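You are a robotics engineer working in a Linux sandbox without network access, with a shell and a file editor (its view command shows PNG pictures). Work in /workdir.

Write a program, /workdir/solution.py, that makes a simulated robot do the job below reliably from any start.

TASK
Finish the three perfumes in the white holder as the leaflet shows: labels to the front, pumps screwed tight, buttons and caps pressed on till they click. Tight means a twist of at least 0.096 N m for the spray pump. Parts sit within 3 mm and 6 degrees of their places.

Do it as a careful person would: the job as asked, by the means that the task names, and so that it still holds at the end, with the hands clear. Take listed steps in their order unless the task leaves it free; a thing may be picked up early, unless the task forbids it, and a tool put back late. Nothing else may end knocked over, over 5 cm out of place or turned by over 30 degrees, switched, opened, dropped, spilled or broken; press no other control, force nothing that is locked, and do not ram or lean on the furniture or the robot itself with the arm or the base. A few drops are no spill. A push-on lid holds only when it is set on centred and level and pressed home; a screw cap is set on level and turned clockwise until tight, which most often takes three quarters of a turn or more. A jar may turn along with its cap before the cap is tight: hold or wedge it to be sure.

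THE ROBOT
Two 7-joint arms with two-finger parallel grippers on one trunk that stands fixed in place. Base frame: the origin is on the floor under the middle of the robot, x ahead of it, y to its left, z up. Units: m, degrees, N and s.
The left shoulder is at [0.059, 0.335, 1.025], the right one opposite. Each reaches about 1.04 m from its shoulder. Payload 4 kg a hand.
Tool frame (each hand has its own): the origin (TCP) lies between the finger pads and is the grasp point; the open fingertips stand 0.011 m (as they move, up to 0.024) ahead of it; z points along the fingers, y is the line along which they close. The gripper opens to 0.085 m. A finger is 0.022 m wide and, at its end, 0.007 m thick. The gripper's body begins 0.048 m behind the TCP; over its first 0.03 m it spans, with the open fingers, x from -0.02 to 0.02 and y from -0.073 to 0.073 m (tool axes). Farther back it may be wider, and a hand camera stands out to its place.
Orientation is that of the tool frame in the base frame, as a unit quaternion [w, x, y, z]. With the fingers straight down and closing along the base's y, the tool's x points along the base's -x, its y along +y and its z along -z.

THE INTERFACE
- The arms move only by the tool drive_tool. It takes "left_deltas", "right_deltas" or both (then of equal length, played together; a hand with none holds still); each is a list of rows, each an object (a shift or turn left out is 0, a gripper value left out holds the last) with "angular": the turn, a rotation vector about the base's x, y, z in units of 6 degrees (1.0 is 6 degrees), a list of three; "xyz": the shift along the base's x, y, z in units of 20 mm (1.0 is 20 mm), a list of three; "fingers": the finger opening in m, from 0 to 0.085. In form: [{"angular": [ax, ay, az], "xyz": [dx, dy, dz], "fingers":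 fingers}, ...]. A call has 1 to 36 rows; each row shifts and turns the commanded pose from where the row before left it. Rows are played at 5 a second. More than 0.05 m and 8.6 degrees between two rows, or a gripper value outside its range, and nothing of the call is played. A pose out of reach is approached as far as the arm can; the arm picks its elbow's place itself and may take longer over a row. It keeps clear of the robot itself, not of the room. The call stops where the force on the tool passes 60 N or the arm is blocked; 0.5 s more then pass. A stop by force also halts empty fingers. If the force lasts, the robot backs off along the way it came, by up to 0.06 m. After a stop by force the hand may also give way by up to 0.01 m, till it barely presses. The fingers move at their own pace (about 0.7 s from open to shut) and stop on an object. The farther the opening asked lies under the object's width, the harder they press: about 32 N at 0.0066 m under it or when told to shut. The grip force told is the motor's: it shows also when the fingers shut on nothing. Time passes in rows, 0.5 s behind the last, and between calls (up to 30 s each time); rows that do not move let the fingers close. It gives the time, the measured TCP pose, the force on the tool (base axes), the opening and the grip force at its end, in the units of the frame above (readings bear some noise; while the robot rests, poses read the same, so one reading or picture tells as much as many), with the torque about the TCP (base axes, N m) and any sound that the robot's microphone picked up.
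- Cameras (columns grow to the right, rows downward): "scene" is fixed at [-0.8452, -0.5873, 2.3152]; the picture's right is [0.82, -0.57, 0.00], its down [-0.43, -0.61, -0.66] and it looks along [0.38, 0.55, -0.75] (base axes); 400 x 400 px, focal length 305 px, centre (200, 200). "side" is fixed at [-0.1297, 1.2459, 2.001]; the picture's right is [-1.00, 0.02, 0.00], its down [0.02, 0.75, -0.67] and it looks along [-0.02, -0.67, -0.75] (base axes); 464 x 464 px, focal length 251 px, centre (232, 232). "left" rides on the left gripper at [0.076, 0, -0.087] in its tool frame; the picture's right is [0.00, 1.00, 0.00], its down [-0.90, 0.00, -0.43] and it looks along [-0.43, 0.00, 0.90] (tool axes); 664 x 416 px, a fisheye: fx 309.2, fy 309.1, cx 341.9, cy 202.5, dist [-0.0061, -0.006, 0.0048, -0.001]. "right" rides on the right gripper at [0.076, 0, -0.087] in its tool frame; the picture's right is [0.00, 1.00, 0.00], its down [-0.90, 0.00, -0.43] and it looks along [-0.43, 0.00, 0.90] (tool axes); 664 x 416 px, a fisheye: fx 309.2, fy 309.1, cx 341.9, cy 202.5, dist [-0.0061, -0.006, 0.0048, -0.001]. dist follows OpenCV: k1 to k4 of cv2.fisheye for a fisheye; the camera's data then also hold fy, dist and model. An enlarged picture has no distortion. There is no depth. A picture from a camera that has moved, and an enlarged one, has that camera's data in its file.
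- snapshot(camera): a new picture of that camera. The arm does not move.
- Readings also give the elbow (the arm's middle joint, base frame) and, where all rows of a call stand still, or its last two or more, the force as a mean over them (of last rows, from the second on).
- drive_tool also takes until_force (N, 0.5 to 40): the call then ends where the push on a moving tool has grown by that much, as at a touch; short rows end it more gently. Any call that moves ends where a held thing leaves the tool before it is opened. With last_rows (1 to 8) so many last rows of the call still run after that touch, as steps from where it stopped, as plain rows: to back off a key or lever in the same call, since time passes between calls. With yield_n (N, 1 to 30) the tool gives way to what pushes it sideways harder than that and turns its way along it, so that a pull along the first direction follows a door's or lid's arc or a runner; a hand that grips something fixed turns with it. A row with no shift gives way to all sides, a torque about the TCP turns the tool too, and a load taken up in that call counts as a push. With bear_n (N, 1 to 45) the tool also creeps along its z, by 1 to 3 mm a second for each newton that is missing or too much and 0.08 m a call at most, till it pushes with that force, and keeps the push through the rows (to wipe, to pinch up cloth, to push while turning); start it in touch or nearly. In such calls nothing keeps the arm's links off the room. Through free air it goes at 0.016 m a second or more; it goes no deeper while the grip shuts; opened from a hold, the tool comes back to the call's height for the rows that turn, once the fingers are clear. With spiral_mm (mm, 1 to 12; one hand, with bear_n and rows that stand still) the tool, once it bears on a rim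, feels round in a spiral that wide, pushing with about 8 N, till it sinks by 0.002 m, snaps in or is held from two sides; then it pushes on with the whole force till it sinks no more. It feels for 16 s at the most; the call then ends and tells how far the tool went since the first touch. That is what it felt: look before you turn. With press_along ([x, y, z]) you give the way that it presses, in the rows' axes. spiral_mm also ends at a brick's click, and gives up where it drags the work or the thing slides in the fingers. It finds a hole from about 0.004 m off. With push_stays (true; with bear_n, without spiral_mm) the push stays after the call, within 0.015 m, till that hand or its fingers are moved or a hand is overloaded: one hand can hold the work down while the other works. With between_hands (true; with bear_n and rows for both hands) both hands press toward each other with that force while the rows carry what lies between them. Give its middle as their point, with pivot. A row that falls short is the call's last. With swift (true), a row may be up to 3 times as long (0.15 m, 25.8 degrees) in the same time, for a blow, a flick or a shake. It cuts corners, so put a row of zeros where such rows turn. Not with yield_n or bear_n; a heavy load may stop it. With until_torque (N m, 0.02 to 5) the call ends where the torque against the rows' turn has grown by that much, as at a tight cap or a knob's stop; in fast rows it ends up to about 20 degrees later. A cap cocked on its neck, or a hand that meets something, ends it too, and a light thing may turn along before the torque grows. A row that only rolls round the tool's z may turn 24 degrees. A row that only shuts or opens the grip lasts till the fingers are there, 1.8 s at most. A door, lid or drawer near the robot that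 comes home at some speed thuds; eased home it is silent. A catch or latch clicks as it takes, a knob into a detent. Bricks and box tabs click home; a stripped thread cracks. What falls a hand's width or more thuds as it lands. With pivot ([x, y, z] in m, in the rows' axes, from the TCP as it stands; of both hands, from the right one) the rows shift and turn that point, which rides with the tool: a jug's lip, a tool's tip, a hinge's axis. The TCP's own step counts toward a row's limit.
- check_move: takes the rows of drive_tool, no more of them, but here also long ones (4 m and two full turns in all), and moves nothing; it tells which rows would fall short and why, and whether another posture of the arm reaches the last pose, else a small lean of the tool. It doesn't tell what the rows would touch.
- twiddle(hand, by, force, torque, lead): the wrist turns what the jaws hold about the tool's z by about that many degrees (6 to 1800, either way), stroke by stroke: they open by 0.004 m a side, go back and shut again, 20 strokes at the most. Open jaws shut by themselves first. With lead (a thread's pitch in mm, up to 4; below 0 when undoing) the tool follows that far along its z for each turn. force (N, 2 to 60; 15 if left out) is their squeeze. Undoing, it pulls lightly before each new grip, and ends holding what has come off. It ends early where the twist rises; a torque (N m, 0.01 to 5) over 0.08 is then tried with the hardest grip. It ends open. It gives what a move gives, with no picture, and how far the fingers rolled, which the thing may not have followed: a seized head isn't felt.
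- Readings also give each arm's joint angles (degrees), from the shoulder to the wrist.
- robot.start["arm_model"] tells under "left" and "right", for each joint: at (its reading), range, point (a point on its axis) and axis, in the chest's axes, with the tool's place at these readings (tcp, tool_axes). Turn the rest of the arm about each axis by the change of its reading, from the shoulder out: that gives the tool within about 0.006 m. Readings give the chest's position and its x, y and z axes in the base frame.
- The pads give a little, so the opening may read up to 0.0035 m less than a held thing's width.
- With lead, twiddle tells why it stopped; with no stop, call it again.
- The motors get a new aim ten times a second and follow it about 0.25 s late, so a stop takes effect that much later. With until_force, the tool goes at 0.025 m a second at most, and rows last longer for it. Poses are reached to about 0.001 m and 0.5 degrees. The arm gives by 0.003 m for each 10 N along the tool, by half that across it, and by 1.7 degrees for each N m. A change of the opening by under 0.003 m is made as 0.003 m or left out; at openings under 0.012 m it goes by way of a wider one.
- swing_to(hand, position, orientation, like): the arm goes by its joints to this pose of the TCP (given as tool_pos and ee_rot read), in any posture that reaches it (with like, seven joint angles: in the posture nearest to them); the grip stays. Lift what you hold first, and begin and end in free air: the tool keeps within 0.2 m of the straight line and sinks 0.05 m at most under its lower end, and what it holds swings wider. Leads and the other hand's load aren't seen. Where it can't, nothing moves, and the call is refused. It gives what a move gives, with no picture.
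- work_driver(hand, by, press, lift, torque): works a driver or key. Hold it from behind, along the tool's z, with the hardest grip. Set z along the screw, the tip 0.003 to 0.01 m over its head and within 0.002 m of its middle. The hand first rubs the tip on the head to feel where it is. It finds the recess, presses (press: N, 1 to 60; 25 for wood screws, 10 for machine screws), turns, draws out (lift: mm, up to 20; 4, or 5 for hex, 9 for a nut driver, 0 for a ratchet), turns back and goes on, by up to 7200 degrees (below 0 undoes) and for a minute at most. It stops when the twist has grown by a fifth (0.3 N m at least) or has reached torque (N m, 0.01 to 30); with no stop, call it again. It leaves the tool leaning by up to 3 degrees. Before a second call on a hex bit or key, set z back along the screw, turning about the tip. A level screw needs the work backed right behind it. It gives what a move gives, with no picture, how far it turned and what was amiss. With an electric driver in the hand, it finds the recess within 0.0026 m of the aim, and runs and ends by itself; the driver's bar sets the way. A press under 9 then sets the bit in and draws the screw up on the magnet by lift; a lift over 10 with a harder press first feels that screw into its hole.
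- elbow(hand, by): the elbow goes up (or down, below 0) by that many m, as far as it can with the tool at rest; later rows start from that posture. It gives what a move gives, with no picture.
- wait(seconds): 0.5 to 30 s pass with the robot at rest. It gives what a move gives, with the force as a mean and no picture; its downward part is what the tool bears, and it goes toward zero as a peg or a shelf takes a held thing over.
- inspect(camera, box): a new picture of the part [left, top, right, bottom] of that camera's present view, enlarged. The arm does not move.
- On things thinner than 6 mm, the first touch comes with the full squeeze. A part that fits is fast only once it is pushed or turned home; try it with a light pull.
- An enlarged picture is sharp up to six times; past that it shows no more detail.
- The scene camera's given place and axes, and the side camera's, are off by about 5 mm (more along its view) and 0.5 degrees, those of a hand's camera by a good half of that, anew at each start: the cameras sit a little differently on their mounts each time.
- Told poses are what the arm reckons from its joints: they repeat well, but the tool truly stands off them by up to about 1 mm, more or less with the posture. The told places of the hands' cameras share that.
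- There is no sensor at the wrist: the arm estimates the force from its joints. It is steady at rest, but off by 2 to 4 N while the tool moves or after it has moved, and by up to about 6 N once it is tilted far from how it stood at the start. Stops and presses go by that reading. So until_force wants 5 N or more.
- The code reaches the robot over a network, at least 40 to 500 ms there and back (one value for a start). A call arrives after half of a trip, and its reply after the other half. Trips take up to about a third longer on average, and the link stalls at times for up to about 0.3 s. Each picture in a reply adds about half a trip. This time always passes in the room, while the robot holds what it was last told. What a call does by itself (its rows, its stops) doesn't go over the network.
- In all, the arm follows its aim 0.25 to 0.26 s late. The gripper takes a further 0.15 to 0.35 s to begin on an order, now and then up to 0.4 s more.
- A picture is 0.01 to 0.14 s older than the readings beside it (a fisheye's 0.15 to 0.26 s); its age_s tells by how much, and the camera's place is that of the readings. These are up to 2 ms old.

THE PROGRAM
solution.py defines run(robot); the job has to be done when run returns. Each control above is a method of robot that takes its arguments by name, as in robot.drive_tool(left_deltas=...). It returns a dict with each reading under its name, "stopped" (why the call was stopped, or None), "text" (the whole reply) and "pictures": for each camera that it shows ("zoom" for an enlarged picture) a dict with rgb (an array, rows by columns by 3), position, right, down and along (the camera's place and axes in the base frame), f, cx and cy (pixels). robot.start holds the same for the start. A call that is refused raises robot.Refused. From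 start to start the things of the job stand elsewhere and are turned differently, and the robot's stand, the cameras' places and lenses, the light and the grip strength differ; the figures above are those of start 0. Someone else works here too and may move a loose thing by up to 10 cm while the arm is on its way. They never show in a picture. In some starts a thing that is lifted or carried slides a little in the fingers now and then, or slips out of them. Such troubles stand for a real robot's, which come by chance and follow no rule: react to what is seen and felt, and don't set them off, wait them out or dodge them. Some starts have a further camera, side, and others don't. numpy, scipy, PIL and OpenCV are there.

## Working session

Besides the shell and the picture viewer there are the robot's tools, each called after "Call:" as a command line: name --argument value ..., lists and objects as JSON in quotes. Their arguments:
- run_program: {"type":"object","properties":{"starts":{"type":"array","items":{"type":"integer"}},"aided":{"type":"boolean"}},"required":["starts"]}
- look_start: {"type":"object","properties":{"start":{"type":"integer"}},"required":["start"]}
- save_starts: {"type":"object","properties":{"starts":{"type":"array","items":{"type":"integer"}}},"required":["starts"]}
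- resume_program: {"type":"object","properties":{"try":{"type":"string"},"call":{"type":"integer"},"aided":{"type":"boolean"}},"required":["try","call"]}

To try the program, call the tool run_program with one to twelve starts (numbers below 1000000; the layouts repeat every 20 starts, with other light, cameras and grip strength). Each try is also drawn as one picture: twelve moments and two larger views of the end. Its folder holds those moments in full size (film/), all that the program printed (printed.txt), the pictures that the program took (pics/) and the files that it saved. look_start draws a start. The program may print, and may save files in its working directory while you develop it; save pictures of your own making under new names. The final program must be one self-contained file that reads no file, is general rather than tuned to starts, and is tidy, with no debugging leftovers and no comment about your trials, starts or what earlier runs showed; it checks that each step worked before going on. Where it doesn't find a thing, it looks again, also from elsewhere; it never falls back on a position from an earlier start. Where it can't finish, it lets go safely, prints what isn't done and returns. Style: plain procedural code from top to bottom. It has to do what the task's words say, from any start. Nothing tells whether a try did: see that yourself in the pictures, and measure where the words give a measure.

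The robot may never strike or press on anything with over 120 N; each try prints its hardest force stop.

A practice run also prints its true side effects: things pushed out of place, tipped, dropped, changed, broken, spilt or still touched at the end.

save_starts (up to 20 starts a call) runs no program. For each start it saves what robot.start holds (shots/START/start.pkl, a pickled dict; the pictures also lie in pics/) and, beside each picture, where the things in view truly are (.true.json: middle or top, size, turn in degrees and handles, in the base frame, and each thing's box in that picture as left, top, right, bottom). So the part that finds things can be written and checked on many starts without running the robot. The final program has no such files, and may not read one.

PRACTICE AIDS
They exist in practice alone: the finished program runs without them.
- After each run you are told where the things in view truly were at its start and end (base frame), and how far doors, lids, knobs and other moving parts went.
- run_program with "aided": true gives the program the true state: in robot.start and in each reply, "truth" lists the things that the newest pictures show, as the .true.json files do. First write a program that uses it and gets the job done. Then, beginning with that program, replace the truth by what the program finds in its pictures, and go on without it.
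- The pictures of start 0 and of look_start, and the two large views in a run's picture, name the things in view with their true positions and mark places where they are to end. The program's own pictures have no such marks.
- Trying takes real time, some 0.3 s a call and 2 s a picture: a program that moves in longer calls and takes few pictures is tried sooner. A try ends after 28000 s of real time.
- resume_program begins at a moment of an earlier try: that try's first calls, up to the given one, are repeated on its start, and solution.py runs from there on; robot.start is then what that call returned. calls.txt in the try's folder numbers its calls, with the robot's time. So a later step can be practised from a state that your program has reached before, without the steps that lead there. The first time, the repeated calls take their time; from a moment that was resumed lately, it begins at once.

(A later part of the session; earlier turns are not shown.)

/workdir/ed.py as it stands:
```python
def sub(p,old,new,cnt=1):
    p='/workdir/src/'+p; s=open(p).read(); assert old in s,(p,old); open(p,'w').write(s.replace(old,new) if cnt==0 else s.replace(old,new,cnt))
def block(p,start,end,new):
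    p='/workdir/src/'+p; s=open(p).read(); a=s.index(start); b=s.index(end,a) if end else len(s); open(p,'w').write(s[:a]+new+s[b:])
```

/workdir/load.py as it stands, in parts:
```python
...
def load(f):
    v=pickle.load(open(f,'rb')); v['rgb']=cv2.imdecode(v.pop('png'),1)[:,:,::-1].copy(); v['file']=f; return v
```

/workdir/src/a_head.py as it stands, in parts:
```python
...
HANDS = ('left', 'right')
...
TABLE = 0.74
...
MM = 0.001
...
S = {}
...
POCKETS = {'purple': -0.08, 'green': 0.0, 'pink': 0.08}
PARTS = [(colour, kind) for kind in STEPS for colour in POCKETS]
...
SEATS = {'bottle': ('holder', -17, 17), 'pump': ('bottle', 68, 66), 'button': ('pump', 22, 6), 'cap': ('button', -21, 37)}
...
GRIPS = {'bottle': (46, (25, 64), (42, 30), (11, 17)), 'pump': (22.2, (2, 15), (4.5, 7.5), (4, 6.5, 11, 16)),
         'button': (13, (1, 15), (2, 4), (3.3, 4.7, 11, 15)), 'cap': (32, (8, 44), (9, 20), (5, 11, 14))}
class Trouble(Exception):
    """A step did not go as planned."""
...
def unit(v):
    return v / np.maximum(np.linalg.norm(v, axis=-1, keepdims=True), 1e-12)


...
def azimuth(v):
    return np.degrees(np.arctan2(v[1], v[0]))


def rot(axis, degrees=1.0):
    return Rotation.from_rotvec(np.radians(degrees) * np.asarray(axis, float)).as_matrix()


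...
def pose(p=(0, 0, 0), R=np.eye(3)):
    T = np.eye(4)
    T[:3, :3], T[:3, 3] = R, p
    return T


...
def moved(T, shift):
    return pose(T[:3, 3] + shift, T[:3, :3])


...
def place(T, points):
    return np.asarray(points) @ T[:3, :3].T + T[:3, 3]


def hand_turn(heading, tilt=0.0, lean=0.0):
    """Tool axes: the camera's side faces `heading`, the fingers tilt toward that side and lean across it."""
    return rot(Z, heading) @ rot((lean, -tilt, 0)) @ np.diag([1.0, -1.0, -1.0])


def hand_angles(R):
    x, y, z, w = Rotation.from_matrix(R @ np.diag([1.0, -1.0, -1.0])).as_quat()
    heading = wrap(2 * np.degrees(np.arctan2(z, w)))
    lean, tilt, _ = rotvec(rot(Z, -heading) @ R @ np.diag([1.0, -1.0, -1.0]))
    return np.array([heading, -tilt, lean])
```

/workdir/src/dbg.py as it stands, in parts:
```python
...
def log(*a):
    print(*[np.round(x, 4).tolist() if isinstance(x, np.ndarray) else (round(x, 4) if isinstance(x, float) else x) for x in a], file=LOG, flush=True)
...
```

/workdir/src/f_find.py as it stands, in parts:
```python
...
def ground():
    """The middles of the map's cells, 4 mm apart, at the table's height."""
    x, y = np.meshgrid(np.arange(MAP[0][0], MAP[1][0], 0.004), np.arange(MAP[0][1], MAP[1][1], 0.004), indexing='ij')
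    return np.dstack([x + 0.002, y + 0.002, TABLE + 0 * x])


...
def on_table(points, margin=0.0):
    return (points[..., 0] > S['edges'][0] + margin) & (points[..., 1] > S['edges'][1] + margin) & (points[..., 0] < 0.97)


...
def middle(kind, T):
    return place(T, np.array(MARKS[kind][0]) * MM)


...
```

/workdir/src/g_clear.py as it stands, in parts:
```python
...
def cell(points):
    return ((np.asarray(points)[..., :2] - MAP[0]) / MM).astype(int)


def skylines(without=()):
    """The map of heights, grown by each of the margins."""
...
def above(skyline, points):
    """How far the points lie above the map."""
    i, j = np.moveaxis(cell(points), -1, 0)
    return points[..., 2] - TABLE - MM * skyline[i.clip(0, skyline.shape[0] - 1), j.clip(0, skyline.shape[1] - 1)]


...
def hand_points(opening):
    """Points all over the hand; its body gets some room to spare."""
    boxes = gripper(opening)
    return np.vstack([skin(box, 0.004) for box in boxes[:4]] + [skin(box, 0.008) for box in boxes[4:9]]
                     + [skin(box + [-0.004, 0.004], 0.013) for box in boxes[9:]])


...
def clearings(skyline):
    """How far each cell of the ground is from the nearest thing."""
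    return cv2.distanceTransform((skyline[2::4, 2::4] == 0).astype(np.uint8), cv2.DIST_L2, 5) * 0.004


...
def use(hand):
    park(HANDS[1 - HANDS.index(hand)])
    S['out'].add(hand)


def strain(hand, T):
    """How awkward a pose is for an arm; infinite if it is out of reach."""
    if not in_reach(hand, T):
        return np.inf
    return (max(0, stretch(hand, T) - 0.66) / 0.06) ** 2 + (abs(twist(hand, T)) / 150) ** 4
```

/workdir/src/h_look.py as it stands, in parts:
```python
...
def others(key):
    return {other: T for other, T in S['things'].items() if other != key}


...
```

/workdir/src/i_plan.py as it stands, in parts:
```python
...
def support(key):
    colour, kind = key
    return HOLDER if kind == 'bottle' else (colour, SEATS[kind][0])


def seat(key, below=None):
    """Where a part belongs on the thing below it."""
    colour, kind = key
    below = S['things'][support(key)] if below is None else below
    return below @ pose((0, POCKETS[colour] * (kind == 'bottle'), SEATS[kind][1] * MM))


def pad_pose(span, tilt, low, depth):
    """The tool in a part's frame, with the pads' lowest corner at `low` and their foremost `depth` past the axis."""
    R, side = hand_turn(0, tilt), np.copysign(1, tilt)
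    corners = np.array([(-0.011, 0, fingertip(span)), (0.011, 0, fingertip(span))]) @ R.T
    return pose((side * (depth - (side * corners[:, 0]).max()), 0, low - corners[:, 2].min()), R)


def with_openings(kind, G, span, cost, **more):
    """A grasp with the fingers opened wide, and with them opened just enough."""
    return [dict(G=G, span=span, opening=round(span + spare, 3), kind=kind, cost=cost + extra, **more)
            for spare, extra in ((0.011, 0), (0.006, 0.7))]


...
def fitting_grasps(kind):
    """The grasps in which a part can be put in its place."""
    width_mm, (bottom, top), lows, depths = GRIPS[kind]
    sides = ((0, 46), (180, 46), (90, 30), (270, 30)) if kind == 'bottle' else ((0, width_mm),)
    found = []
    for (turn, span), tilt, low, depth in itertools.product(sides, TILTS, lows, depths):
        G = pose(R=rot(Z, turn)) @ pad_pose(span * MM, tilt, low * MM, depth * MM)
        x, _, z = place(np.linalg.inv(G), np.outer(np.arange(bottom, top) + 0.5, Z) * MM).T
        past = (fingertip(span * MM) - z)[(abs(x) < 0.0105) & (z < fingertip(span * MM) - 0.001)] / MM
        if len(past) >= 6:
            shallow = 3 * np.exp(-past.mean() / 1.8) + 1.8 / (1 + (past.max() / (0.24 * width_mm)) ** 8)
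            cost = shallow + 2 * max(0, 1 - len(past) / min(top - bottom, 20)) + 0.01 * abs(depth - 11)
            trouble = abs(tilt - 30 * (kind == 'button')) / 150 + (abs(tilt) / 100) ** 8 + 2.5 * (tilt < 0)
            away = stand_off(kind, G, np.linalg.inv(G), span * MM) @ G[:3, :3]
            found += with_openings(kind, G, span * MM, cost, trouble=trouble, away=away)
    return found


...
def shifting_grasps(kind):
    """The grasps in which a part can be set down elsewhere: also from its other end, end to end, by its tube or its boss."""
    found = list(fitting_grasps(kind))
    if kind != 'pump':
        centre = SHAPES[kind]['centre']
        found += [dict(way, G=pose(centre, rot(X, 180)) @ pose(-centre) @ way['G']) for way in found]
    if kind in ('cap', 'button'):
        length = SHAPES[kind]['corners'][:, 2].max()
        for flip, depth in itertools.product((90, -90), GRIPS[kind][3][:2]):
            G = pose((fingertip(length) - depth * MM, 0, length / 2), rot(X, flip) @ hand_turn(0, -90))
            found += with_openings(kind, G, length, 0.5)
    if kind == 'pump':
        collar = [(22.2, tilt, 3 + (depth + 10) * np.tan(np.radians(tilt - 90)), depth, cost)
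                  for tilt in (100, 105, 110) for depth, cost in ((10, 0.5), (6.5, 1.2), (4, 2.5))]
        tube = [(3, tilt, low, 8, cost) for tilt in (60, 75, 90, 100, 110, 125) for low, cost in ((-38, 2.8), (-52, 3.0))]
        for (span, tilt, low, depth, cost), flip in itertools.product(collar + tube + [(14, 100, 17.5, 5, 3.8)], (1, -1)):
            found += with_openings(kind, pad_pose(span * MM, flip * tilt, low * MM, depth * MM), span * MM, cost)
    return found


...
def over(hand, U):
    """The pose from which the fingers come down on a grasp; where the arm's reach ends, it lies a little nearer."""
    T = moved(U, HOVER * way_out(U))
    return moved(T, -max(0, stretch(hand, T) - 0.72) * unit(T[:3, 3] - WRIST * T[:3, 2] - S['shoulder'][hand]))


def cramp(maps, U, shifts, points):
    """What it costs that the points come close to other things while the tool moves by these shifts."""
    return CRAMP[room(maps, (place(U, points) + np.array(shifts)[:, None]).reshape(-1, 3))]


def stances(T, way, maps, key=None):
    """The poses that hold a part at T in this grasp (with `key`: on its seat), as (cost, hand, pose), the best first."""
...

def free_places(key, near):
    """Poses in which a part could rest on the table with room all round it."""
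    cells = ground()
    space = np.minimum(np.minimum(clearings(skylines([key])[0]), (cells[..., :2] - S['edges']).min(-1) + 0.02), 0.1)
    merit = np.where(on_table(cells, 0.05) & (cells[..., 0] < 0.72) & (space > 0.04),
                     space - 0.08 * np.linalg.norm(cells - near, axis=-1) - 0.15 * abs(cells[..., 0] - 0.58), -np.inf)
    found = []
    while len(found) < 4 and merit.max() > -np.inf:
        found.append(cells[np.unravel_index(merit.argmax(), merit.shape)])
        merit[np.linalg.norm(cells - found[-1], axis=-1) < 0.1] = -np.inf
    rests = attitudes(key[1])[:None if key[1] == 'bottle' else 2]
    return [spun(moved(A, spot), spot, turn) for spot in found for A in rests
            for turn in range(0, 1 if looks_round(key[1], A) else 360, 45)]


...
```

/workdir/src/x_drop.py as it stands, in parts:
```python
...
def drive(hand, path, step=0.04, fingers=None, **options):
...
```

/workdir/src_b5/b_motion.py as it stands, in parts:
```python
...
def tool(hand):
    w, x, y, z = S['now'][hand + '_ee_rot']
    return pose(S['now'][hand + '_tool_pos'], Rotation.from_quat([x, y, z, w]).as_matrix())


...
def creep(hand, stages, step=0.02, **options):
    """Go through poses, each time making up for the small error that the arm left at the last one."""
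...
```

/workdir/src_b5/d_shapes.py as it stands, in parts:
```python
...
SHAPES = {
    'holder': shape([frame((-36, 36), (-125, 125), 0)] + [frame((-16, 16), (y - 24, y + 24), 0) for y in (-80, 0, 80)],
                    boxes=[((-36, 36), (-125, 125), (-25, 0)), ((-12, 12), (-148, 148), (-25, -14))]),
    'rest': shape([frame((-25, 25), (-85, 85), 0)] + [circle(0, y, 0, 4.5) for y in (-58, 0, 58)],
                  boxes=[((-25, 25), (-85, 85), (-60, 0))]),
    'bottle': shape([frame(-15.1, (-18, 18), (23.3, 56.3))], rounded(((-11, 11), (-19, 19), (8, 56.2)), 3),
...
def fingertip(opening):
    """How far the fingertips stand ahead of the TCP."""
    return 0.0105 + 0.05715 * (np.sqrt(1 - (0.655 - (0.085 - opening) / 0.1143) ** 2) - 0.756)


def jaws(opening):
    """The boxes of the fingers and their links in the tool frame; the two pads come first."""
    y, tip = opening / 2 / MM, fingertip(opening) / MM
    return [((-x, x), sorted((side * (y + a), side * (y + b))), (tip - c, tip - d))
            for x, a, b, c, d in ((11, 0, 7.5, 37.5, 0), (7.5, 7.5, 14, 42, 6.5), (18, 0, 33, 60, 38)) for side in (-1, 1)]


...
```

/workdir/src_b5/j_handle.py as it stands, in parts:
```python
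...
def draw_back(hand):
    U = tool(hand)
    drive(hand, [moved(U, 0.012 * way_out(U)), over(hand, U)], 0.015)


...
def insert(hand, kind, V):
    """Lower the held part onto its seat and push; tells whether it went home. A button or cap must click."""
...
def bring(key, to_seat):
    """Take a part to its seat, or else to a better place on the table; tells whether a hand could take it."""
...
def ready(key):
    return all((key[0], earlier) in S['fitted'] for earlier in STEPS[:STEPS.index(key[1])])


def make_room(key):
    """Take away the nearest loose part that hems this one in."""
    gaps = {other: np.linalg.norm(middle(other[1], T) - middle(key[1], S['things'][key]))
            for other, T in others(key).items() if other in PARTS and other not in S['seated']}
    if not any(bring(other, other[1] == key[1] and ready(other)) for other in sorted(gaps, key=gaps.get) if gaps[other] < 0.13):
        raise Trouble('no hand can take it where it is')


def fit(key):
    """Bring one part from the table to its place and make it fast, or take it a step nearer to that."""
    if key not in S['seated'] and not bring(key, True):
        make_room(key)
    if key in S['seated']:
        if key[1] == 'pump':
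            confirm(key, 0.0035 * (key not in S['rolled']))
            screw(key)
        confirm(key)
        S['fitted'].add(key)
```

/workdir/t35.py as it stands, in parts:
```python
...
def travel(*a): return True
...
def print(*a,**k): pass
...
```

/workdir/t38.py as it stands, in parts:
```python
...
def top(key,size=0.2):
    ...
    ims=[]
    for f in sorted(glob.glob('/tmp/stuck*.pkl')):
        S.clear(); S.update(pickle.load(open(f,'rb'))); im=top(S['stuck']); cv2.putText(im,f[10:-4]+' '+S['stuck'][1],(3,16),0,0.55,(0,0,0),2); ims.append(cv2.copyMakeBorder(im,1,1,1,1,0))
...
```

View /workdir/view/a.png

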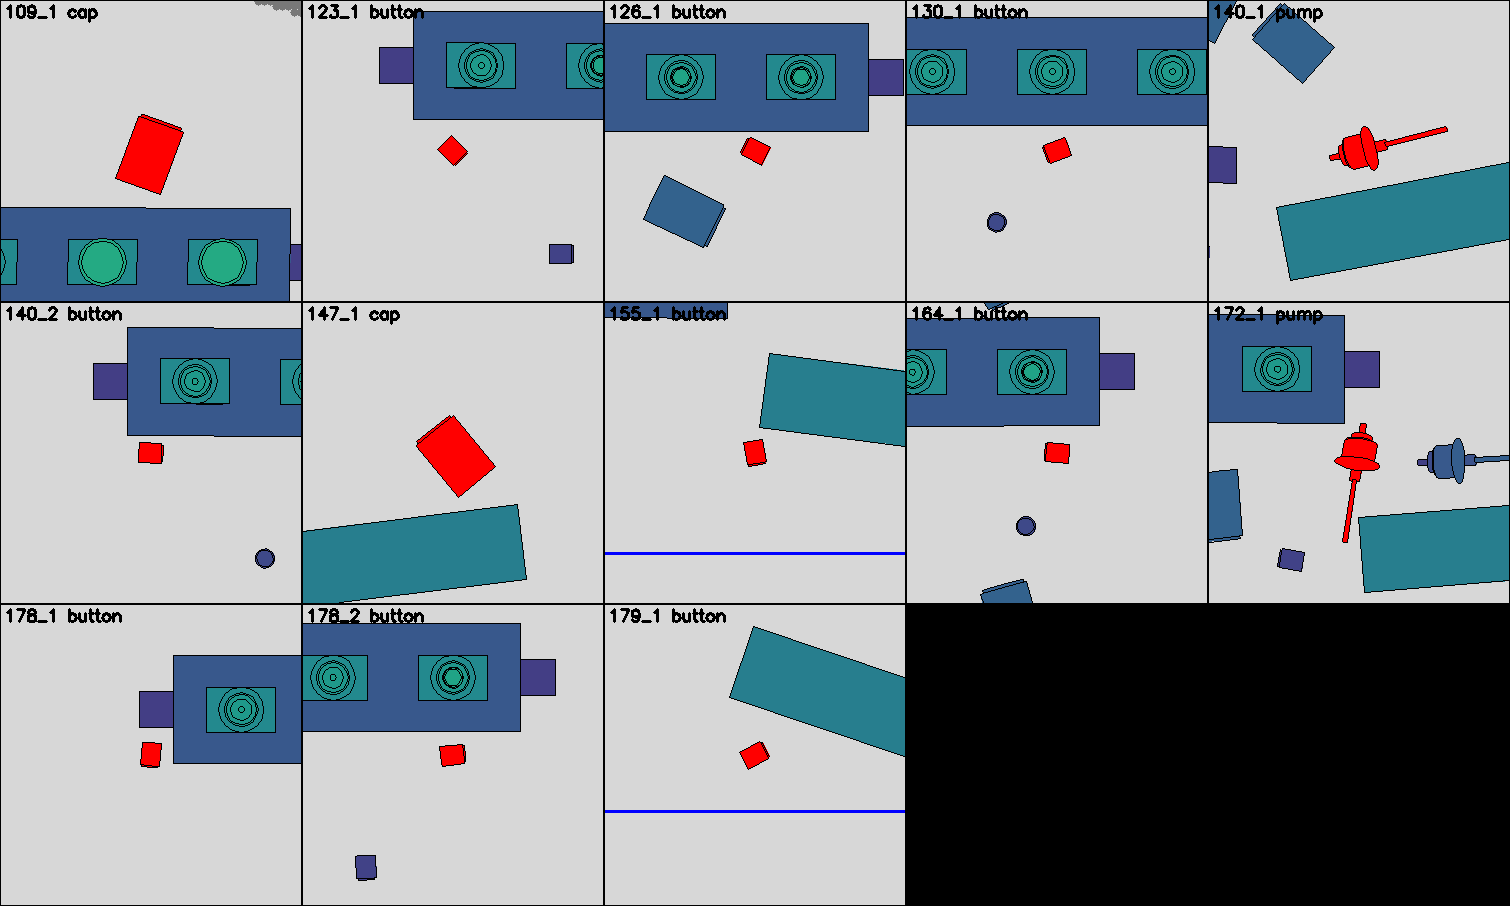

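```bash
cd /workdir && cp -r src src_b6 && cat > /tmp/e4.py <<'E'
import sys; sys.path.insert(0,'/workdir')
from ed import *
block('i_plan.py','def seat(','def pad_pose(','''def seat(key, below=None):
    """Where a part belongs on the thing below it."""
    colour, kind = key
    if below is None:
        below = S['things'][support(key)] if support(key) in S['fitted'] else seat(support(key))
    return below @ pose((0, POCKETS[colour] * (kind == 'bottle'), SEATS[kind][1] * MM))


''')
sub('i_plan.py',"""        for flip, depth in itertools.product((90, -90), GRIPS[kind][3][:2]):
            G = pose((fingertip(length) - depth * MM, 0, length / 2), rot(X, flip) @ hand_turn(0, -90))
            found += with_openings(kind, G, length, 0.5)
""","""        for flip, depth, aside in itertools.product((90, -90), GRIPS[kind][3][:2], (0, 7, -7)):
            G = pose((fingertip(length) - depth * MM, aside * MM, length / 2), rot(X, flip) @ hand_turn(0, -90))
            found += with_openings(kind, G, length, 0.5 + abs(aside) / 7)
""")
block('i_plan.py','def free_places(','    found = []\n    while','''def takeable(key, without=()):
    """Whether there is room to take a part where it is, were these other things gone."""
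    maps = skylines([key, *without])
    return any(stances(S['things'][key], way, maps) for way in shifting_grasps(key[1]))


def free_space(key):
    """How much room a part would have in each cell of the ground."""
    return np.minimum(np.minimum(clearings(skylines([key])[0]), (ground()[..., :2] - S['edges']).min(-1) + 0.02), 0.1)


def free_places(key, near):
    """Poses in which a part could rest on the table with room all round it."""
    cells, space = ground(), free_space(key)
    merit = np.where(on_table(cells, 0.05) & (cells[..., 0] < 0.72) & (space > 0.04),
                     space - 0.08 * np.linalg.norm(cells - near, axis=-1) - 0.15 * abs(cells[..., 0] - 0.58), -np.inf)
''')
open('/workdir/src/i_plan.py','a').write('''

def push_ways(key):
    """The shifts by which a part could be pushed without meeting anything, each with its cost; the best first."""
    T, skyline, space, found = S['things'][key], skylines([key])[0], free_space(key), []
    for angle, length in itertools.product(range(0, 360, 15), (0.03, 0.06, 0.1)):
        shift = rot(Z, angle) @ X * length
        met = (above(skyline, place(T, SHAPES[key[1]]['corners']) + np.linspace([0 * Z], [shift], 20)) < -0.004).sum(1)
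        end = middle(key[1], T) + shift
        if met.max() <= met[0] and on_table(end, 0.05):
            found.append((10 * length + 10 * abs(end[0] - 0.6) - 100 * min(space[tuple(cell(end) // 4)], 0.05), shift))
    return sorted(found, key=lambda way: way[0])


def push_plans(key):
    """Ways to push a part with shut fingers to where it has more room, as (cost, hand, pose, shift); the best first."""
    T, points, found = S['things'][key], hand_points(0.0), []
    maps, around = skylines([key]), skylines()
    foot = np.r_[middle(key[1], T)[:2], max(TABLE, place(T, SHAPES[key[1]]['corners'])[:, 2].min()) + 0.0025]
    for cost, shift in push_ways(key):
        ahead = rot(Z, azimuth(shift))
        for heading, roll, pitch, aside in itertools.product(range(0, 360, 90), (0, 15, -15, 32, -32), (0, -15, -32, 15), (0, 6, -6)):
            R = ahead @ rot((roll, pitch, 0)) @ hand_turn(heading)
            tips = points[:400] @ R.T
            U = pose(foot + ahead @ Y * aside * MM - fingertip(0) * R[:, 2] * [1, 1, 0] - tips[:, 2].min() * Z, R)
            backs = (moved(U, -back * unit(shift)) for back in np.arange(0.012, 0.048, 0.003))
            U = next((U for U in backs if above(around[0], tips + U[:3, 3]).min() > 0), None)
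            for hand in HANDS * (U is not None):
                effort = max(strain(hand, U), strain(hand, moved(U, shift))) + np.hypot(roll, pitch) / 40 + abs(aside) / 8
                if effort < np.inf:
                    effort += cramp(around, U, [0 * Z, 0.02 * Z, 0.05 * Z], points) / 2 + cramp(maps, U, np.linspace(0, shift, 8), points)
                    found += [(cost + effort, hand, U, shift)] * bool(effort < np.inf)
        if len(found) > 30:
            break
    return sorted(found, key=lambda plan: plan[0])
''')
block('j_handle.py','def make_room(','def fit(','''def push(key):
    """Push a part a little way along the table with shut fingers; tells whether a hand could."""
    for _, hand, U, shift in push_plans(key)[:20]:
        use(hand)
        log('push', key, hand, np.round(hand_angles(U[:3, :3])), U[:3, 3], shift)
        if travel(hand, over(hand, U), [U, moved(U, shift), over(hand, moved(U, shift))], 0.0):
            if creep(hand, [moved(U, height * Z) for height in (0.03, 0.012, 0)], until_force=8):
                drive(hand, [moved(S['aim'][hand], 1.15 * shift)], 0.003, until_force=10)
                S['things'][key] = moved(S['things'][key], (tool(hand) - U)[:3, 3] * [0.87, 0.87, 0])
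            draw_back(hand)
            return True
    return False


def make_room(key):
    """Take away a loose part that hems this one in, or else push this one clear."""
    gaps = {other: np.linalg.norm(middle(other[1], T) - middle(key[1], S['things'][key]))
            for other, T in others(key).items() if other in PARTS and other not in S['seated']}
    near = [other for other in sorted(gaps, key=gaps.get) if gaps[other] < 0.13]
    culprits = [] if takeable(key) else [other for other in near if takeable(key, [other])]
    for other in culprits + [key] * (key[1] != 'bottle') + near:
        if push(key) if other == key else bring(other, other[1] == key[1] and ready(other)):
            return
    raise Trouble('no hand can take it where it is')


''')
E
python /tmp/e4.py && cat > t39.py <<'E'
from t38 import *
import time
ims=[]
for f in sorted(glob.glob('/tmp/stuck*.pkl')):
    S.clear(); S.update(pickle.load(open(f,'rb'))); key=S['stuck']; t=time.time()
    tk=takeable(key); P=push_plans(key); im=top(key,0.2); c=middle(key[1],S['things'][key])
    def px(p): return (np.stack([(c[1]+0.1-p[...,1]),(c[0]+0.1-p[...,0])],-1)*1500).astype(np.int32)
    txt=''
    if P:
        cost,hand,U,shift=P[0]
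        for b in jaws(0)[:4]: cv2.polylines(im,[cv2.convexHull(px(place(U,np.array(list(itertools.product(*b)))*MM)))],True,(255,0,255),1)
        cv2.arrowedLine(im,tuple(px(c)),tuple(px(c+shift)),(255,255,255),2)
        S['things'][key]=moved(S['things'][key],shift); txt='%.1f %s %s then %s'%(cost,hand,hand_angles(U[:3,:3]).round(),takeable(key))
    print(f[10:-4],key,'takeable',tk,len(P),txt,'%.0fs'%(time.time()-t),flush=True)
    cv2.putText(im,f[10:-4],(3,16),0,0.55,(0,0,0),2); ims.append(cv2.copyMakeBorder(im,1,1,1,1,0))
ims+=[ims[0]*0]*(-len(ims)%5)
cv2.imwrite('view/a.png',np.vstack([np.hstack(ims[i:i+5]) for i in range(0,len(ims),5)]))
E
python t39.py
```

```text
109_1 ('pink', 'cap') takeable False 0  14s
123_1 ('pink', 'button') takeable True 92 -2.2 left [15. 32.  0.] then True 3s
126_1 ('pink', 'button') takeable False 72 1.6 right [-0. 15. 15.] then False 7s
130_1 ('purple', 'button') takeable True 37 -0.9 right [15. 32.  0.] then True 3s
140_1 ('pink', 'pump') takeable False 23 0.7 left [ 15.   0. -15.] then False 8s
140_2 ('purple', 'button') takeable True 65 -1.4 left [ 90. -15. -32.] then True 4s
147_1 ('green', 'cap') takeable False 39 -0.7 right [-15.  -0.   0.] then True 6s
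155_1 ('green', 'button') takeable False 74 -2.5 left [-30.  32.  15.] then True 4s
164_1 ('green', 'button') takeable True 73 -2.4 left [-90.   0.  32.] then True 3s
172_1 ('green', 'pump') takeable False 34 -1.5 right [30. -0. 15.] then True 3s
178_1 ('purple', 'button') takeable False 47 0.2 left [120. -32. -15.] then True 5s
178_2 ('green', 'button') takeable True 38 -0.9 right [ 75.  -0. -32.] then True 4s
179_1 ('green', 'button') takeable True 62 -2.0 left [-45.  15.  15.] then True 3s
```

View /workdir/view/a.png

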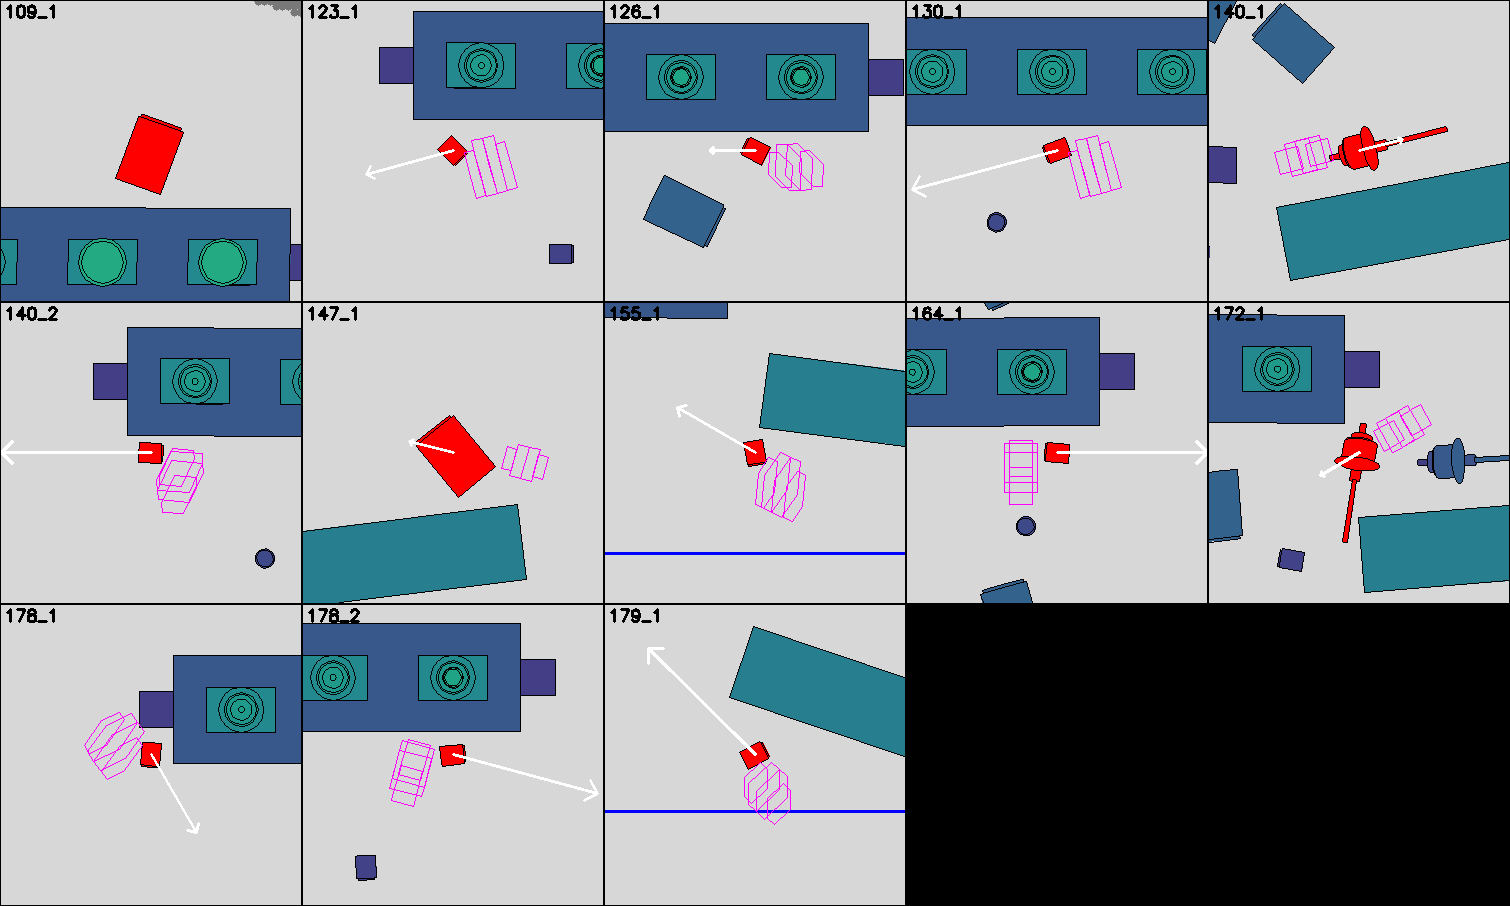

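```bash
cd /workdir && ls && ls src && wc -l src/*.py && cat build.sh
```

```text
build.sh
cal.pkl
cal.py
data.py
dev.py
devlib.py
ed.py
fing.py
fing2.py
hl.py
lg.sh
load.py
log.txt
m2.py
meas.py
mont.py
ov.sh
p2.sh
pics
rect.py
rp.py
runs
seg0.py
shots
solution.py
src
src_b4
src_b5
src_b6
start0
t1.py
t10.py
t11.py
t12.py
t13.py
t14.py
t15.py
t16.py
t17.py
t18.py
t19.py
t2.py
t20.py
t21.py
t22.pkl
t22.py
t23.py
t24.py
t25.py
t26.py
t27.py
t28.py
t29.py
t3.py
t30.py
t31.py
t32.py
t33.py
t34.py
t35.py
t36.py
t37.py
t38.py
t39.py
t4.py
t5.py
t6.py
t7.py
t8.py
t9.py
tl.py
tm.py
view
vis0.py
vw.py
a_head.py
b_motion.py
c_camera.py
d_shapes.py
dbg.py
e_fit.py
f_find.py
g_clear.py
h_look.py
i_plan.py
j_handle.py
k_job.py
x_collect.py
x_drop.py
x_exp1.py
x_exp2.py
x_exp3.py
x_exp4.py
x_exp5.py
x_exp6.py
x_exp7.py
x_exp8.py
x_util.py
   119 src/a_head.py
    99 src/b_motion.py
    47 src/c_camera.py
   141 src/d_shapes.py
    45 src/dbg.py
   123 src/e_fit.py
   243 src/f_find.py
   198 src/g_clear.py
   128 src/h_look.py
   215 src/i_plan.py
   341 src/j_handle.py
    69 src/k_job.py
    17 src/x_collect.py
    24 src/x_drop.py
    48 src/x_exp1.py
    19 src/x_exp2.py
    34 src/x_exp3.py
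    11 src/x_exp4.py
    25 src/x_exp5.py
    16 src/x_exp6.py
     8 src/x_exp7.py
    27 src/x_exp8.py
    19 src/x_util.py
  2016 total
#!/bin/bash
# usage: build.sh x_file
cd /workdir; cat src/[a-m]_*.py src/dbg.py "$@" > solution.py
```

```bash
cd /workdir && cat src/a_head.py src/b_motion.py src/c_camera.py
```

```text
import collections
import contextlib
import functools
import itertools

import cv2
import numpy as np
from scipy.ndimage import map_coordinates, maximum_filter1d
from scipy.spatial.transform import Rotation

HANDS = ('left', 'right')
X, Y, Z = np.eye(3)
TABLE = 0.74
TRANSIT = 0.95
WRIST = 0.3095
MAP = (0.3, -0.8), (1.1, 1.0)
MM = 0.001
FAINT = 0.3
S = {}

# The leaflet: the steps in their order, and for each perfume the place of its pocket along the holder.
STEPS = ('bottle', 'pump', 'button', 'cap')
POCKETS = {'purple': -0.08, 'green': 0.0, 'pink': 0.08}
PARTS = [(colour, kind) for kind in STEPS for colour in POCKETS]

# Tones against the table's (log brightness, red over green, green over blue). The pink perfume takes the
# gold pump and button, the green one the silver and the purple one the black.
METALS = {'pink': (-0.3, 0.08, 0.28), 'green': (-0.05, -0.06, -0.23), 'purple': (-1.0, -0.06, -0.25)}
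PAINTS = {'holder': {'white': (-0.4, -0.5, 0.18)}, 'rest': {'wooden': (-0.12, 0.12, 0.0)},
          'cap': {'pink': (0.1, 0.33, -0.43), 'green': (-0.53, -0.62, 0.27), 'purple': (-0.39, 0.28, -0.93)},
          'bottle': {'pink': (-0.6, 0.35, -0.15), 'green': (-0.68, -0.19, 0.06), 'purple': (-0.73, 0.0, -0.36)},
          'pump': METALS, 'button': METALS}
HOLDER, REST = ('white', 'holder'), ('wooden', 'rest')
SURE = {'holder': 0.85, 'rest': 0.65, 'cap': 0.65, 'bottle': 0.6, 'pump': 0.62, 'button': 0.5}
MARGINS = (1, 3, 5, 8)
CRAMP = {0: np.inf, 1: 2.5, 3: 1.0, 5: 0.4, 8: 0.0}
HOVER = 0.05
PACE = {False: 0.045, True: 0.018}
POSTURE = [10, 20, 0, 80, 0, 80, 0]
EYE = np.array([0.076, 0, -0.087])
LOOKOUTS = ((0, 0, 0), (-0.05, 0.1, -0.03), (0.04, -0.08, -0.04))
TILTS = (0, 20, 40, 60, 70, 80, 90, -20, -40, -60, -70, -80, -90)

# In mm: what each part goes on, how high its foot sits on that, and how far above its seat it first meets it.
SEATS = {'bottle': ('holder', -17, 17), 'pump': ('bottle', 68, 66), 'button': ('pump', 22, 6), 'cap': ('button', -21, 37)}

# In mm: the radius of the ring round each seat that the camera should see, and its height over the seat.
AIMS = {'bottle': (17, 17), 'pump': (8, 8), 'button': (7, 0), 'cap': (11, 25)}

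# In mm: a part's width, the stretch of its axis that the pads may hold, how low they come and how far past the axis.
GRIPS = {'bottle': (46, (25, 64), (42, 30), (11, 17)), 'pump': (22.2, (2, 15), (4.5, 7.5), (4, 6.5, 11, 16)),
         'button': (13, (1, 15), (2, 4), (3.3, 4.7, 11, 15)), 'cap': (32, (8, 44), (9, 20), (5, 11, 14))}


class Trouble(Exception):
    """A step did not go as planned."""


# ---------------------------------------------------------------- geometry

def unit(v):
    return v / np.maximum(np.linalg.norm(v, axis=-1, keepdims=True), 1e-12)


def wrap(angle):
    return (angle + 180) % 360 - 180


def azimuth(v):
    return np.degrees(np.arctan2(v[1], v[0]))


def rot(axis, degrees=1.0):
    return Rotation.from_rotvec(np.radians(degrees) * np.asarray(axis, float)).as_matrix()


def rotvec(R):
    return np.degrees(Rotation.from_matrix(R).as_rotvec())


def swing(a, b):
    """The least turn that takes the direction a to b."""
    axis = np.cross(a, b)
    return rot(unit(axis), np.degrees(np.arctan2(np.linalg.norm(axis), a @ b)))


def pose(p=(0, 0, 0), R=np.eye(3)):
    T = np.eye(4)
    T[:3, :3], T[:3, 3] = R, p
    return T


def angle_between(A, B):
    return np.linalg.norm(rotvec(A[:3, :3] @ B[:3, :3].T))


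def moved(T, shift):
    return pose(T[:3, 3] + shift, T[:3, :3])


def at_height(T, z):
    return moved(T, (z - T[2, 3]) * Z)


def place(T, points):
    return np.asarray(points) @ T[:3, :3].T + T[:3, 3]


def hand_turn(heading, tilt=0.0, lean=0.0):
    """Tool axes: the camera's side faces `heading`, the fingers tilt toward that side and lean across it."""
    return rot(Z, heading) @ rot((lean, -tilt, 0)) @ np.diag([1.0, -1.0, -1.0])


def hand_angles(R):
    x, y, z, w = Rotation.from_matrix(R @ np.diag([1.0, -1.0, -1.0])).as_quat()
    heading = wrap(2 * np.degrees(np.arctan2(z, w)))
    lean, tilt, _ = rotvec(rot(Z, -heading) @ R @ np.diag([1.0, -1.0, -1.0]))
    return np.array([heading, -tilt, lean])


# ------------------------------------------------------------------ motion

def tool(hand):
    w, x, y, z = S['now'][hand + '_ee_rot']
    return pose(S['now'][hand + '_tool_pos'], Rotation.from_quat([x, y, z, w]).as_matrix())


def width(hand):
    return S['now'][hand + '_width']


def force(hand):
    return np.array(S['now'][hand + '_contact_force'])


def joints(hand):
    return np.array(S['now'][hand + '_joint angles'])


def note(hand, reply, aim=None):
    """Keep a reply's readings, and the pose from which the hand's next rows start."""
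    if aim is not None and (np.linalg.norm(reply[hand + '_tool_pos'] - aim[:3, 3]) > 0.02 or any('out of reach' in name for name in reply)):
        reply['stopped'] = reply['stopped'] or 'the pose is out of reach'
    S['now'], S['still'] = reply, False
    S['heard'] += str(reply.get('heard') or '')
    S['aim'][hand] = tool(hand) if aim is None or reply['stopped'] else aim
    return reply


def rows_through(start, path, step=np.inf, turn=np.inf):
    rows = []
    for T in path:
        shift, spin = T[:3, 3] - start[:3, 3], rotvec(T[:3, :3] @ start[:3, :3].T)
        n = int(max(1, np.ceil(np.linalg.norm(shift) / step), np.ceil(np.linalg.norm(spin) / turn)))
        rows += [({'xyz': list(shift / n / 0.02), 'angular': list(spin / n / 6)},
                  pose(start[:3, 3] + shift * k / n, rot(spin * k / n) @ start[:3, :3])) for k in range(1, n + 1)]
        start = T
    return rows


def drive(hand, path, step=0.04, fingers=None, **options):
    rows = rows_through(S['aim'][hand], path, step, 8.0)
    for first in range(0, len(rows), 36):
        part = rows[first:first + 36]
        deltas = [row if fingers is None else dict(row, fingers=float(fingers)) for row, _ in part]
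        reply = note(hand, S['robot'].drive_tool(**{hand + '_deltas': deltas}, **options), part[-1][1])
        if reply['stopped']:
            break
    return reply


def grip(hand, opening):
    reply = S['robot'].drive_tool(**{hand + '_deltas': [{'fingers': float(opening)}]})
    return note(hand, reply, S['aim'][hand])


def rest(hand):
    """Let the arm come to a standstill before a picture or a fine reading."""
    if not S['still']:
        note(hand, S['robot'].wait(seconds=0.7), S['aim'][hand])
        S['still'] = True
        if np.linalg.norm(S['aim'][hand][:3, 3] - tool(hand)[:3, 3]) > 0.003 and np.linalg.norm(force(hand)) < 6:
            S['aim'][hand] = tool(hand)


def creep(hand, stages, step=0.02, **options):
    """Go through poses, each time making up for the small error that the arm left at the last one."""
    for T in stages:
        aim, now = S['aim'][hand], tool(hand)
        if drive(hand, [pose((T + aim - now)[:3, 3], aim[:3, :3] @ now[:3, :3].T @ T[:3, :3])], step, **options)['stopped']:
            return False
    return True


def stretch(hand, T):
    return np.linalg.norm(T[:3, 3] - WRIST * T[:3, 2] - S['shoulder'][hand])


def in_reach(hand, T):
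    return 0.29 < stretch(hand, T) < 0.727


def aloft(hand, T):
    """The pose at the height for crossing the table, or as near to that as the arm reaches."""
    x, y, z = T[:3, 3] - WRIST * T[:3, 2] - S['shoulder'][hand]
    return moved(T, max(0, min(TRANSIT - T[2, 3], np.sqrt(max(0, 0.72 ** 2 - x * x - y * y)) - z)) * Z)


def bearing(hand, p):
    return azimuth(p - S['shoulder'][hand])


def feasible(hand, path):
    rows = [row for row, _ in rows_through(S['aim'][hand], path)]
    try:
        return 'fall short' not in S['robot'].check_move(**{hand + '_deltas': rows})['text']
    except S['robot'].Refused:
        return False

# ----------------------------------------------------------------- cameras

def project(view, points):
    x, y, z = np.moveaxis((np.asarray(points) - view['T'][:3, 3]) @ view['T'][:3, :3], -1, 0)
    if view.get('model') == 'fisheye':
        r = np.maximum(np.hypot(x, y), 1e-9)
        angle = np.arctan2(r, z)
        scale = angle * (1 + sum(k * angle ** (2 * n + 2) for n, k in enumerate(view['dist']))) / r
    else:
        scale = 1 / np.maximum(z, 1e-3)
    return np.stack([view['f'] * x * scale + view['cx'], view.get('fy', view['f']) * y * scale + view['cy']], -1) - 0.5


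def cast(view, pixels, z):
    """Where the rays through pixels of an enlarged picture meet the height z."""
    flat = (np.asarray(pixels, float) + 0.5 - [view['cx'], view['cy']]) / view['f']
    rays = np.concatenate([flat, np.ones_like(flat[..., :1])], -1) @ view['T'][:3, :3].T
    return view['T'][:3, 3] + rays * (z - view['T'][2, 3]) / np.minimum(rays[..., 2:], -1e-3)


def zoom(hand, centre, size):
    """An enlarged picture of about `size` metres round a point."""
    rest(hand)
    lens = S['lens'][hand]
    view = dict(lens, T=tool(hand) @ S['mount'][hand])
    half = lens['f'] * np.arctan(size / 2 / np.linalg.norm(centre - view['T'][:3, 3]))
    limits = np.array(lens['rgb'].shape[1::-1])
    middle = np.clip(project(view, centre), 10, limits - 10)
    box = np.r_[np.maximum(middle - half, 0), np.minimum(middle + half, limits)]
    reply = S['robot'].inspect(camera=hand, box=[int(round(v)) for v in box])
    S['heard'] += str(reply.get('heard') or '')
    return dict(reply['pictures']['zoom'], T=view['T'], hand=hand, tool=tool(hand), width=width(hand),
                maps={}, covers=[(shape(boxes=jaws(width(hand)) + [PALM]), tool(hand))])


def begin(robot):
    S.clear()
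    S.update(robot=robot, now=robot.start, still=True, heard='', aim={}, shoulder={}, mount={}, hue={},
             edges=(0.5, -1.0), things={}, seated=set(), searches=collections.Counter(), fitted={HOLDER}, rolled={}, held=None, lens={},
             out=set(HANDS), clutter=np.zeros(ground().shape[:2], np.uint16))
    for hand in HANDS:
        S['aim'][hand] = tool(hand)
        S['shoulder'][hand] = np.add(robot.start['arm_model'][hand]['point'][1], robot.start['chest position'])
        S['lens'][hand] = lens = robot.start['pictures'][hand]
        S['mount'][hand] = np.linalg.inv(tool(hand)) @ pose(lens['position'], np.column_stack([lens[k] for k in ('right', 'down', 'along')]))
```

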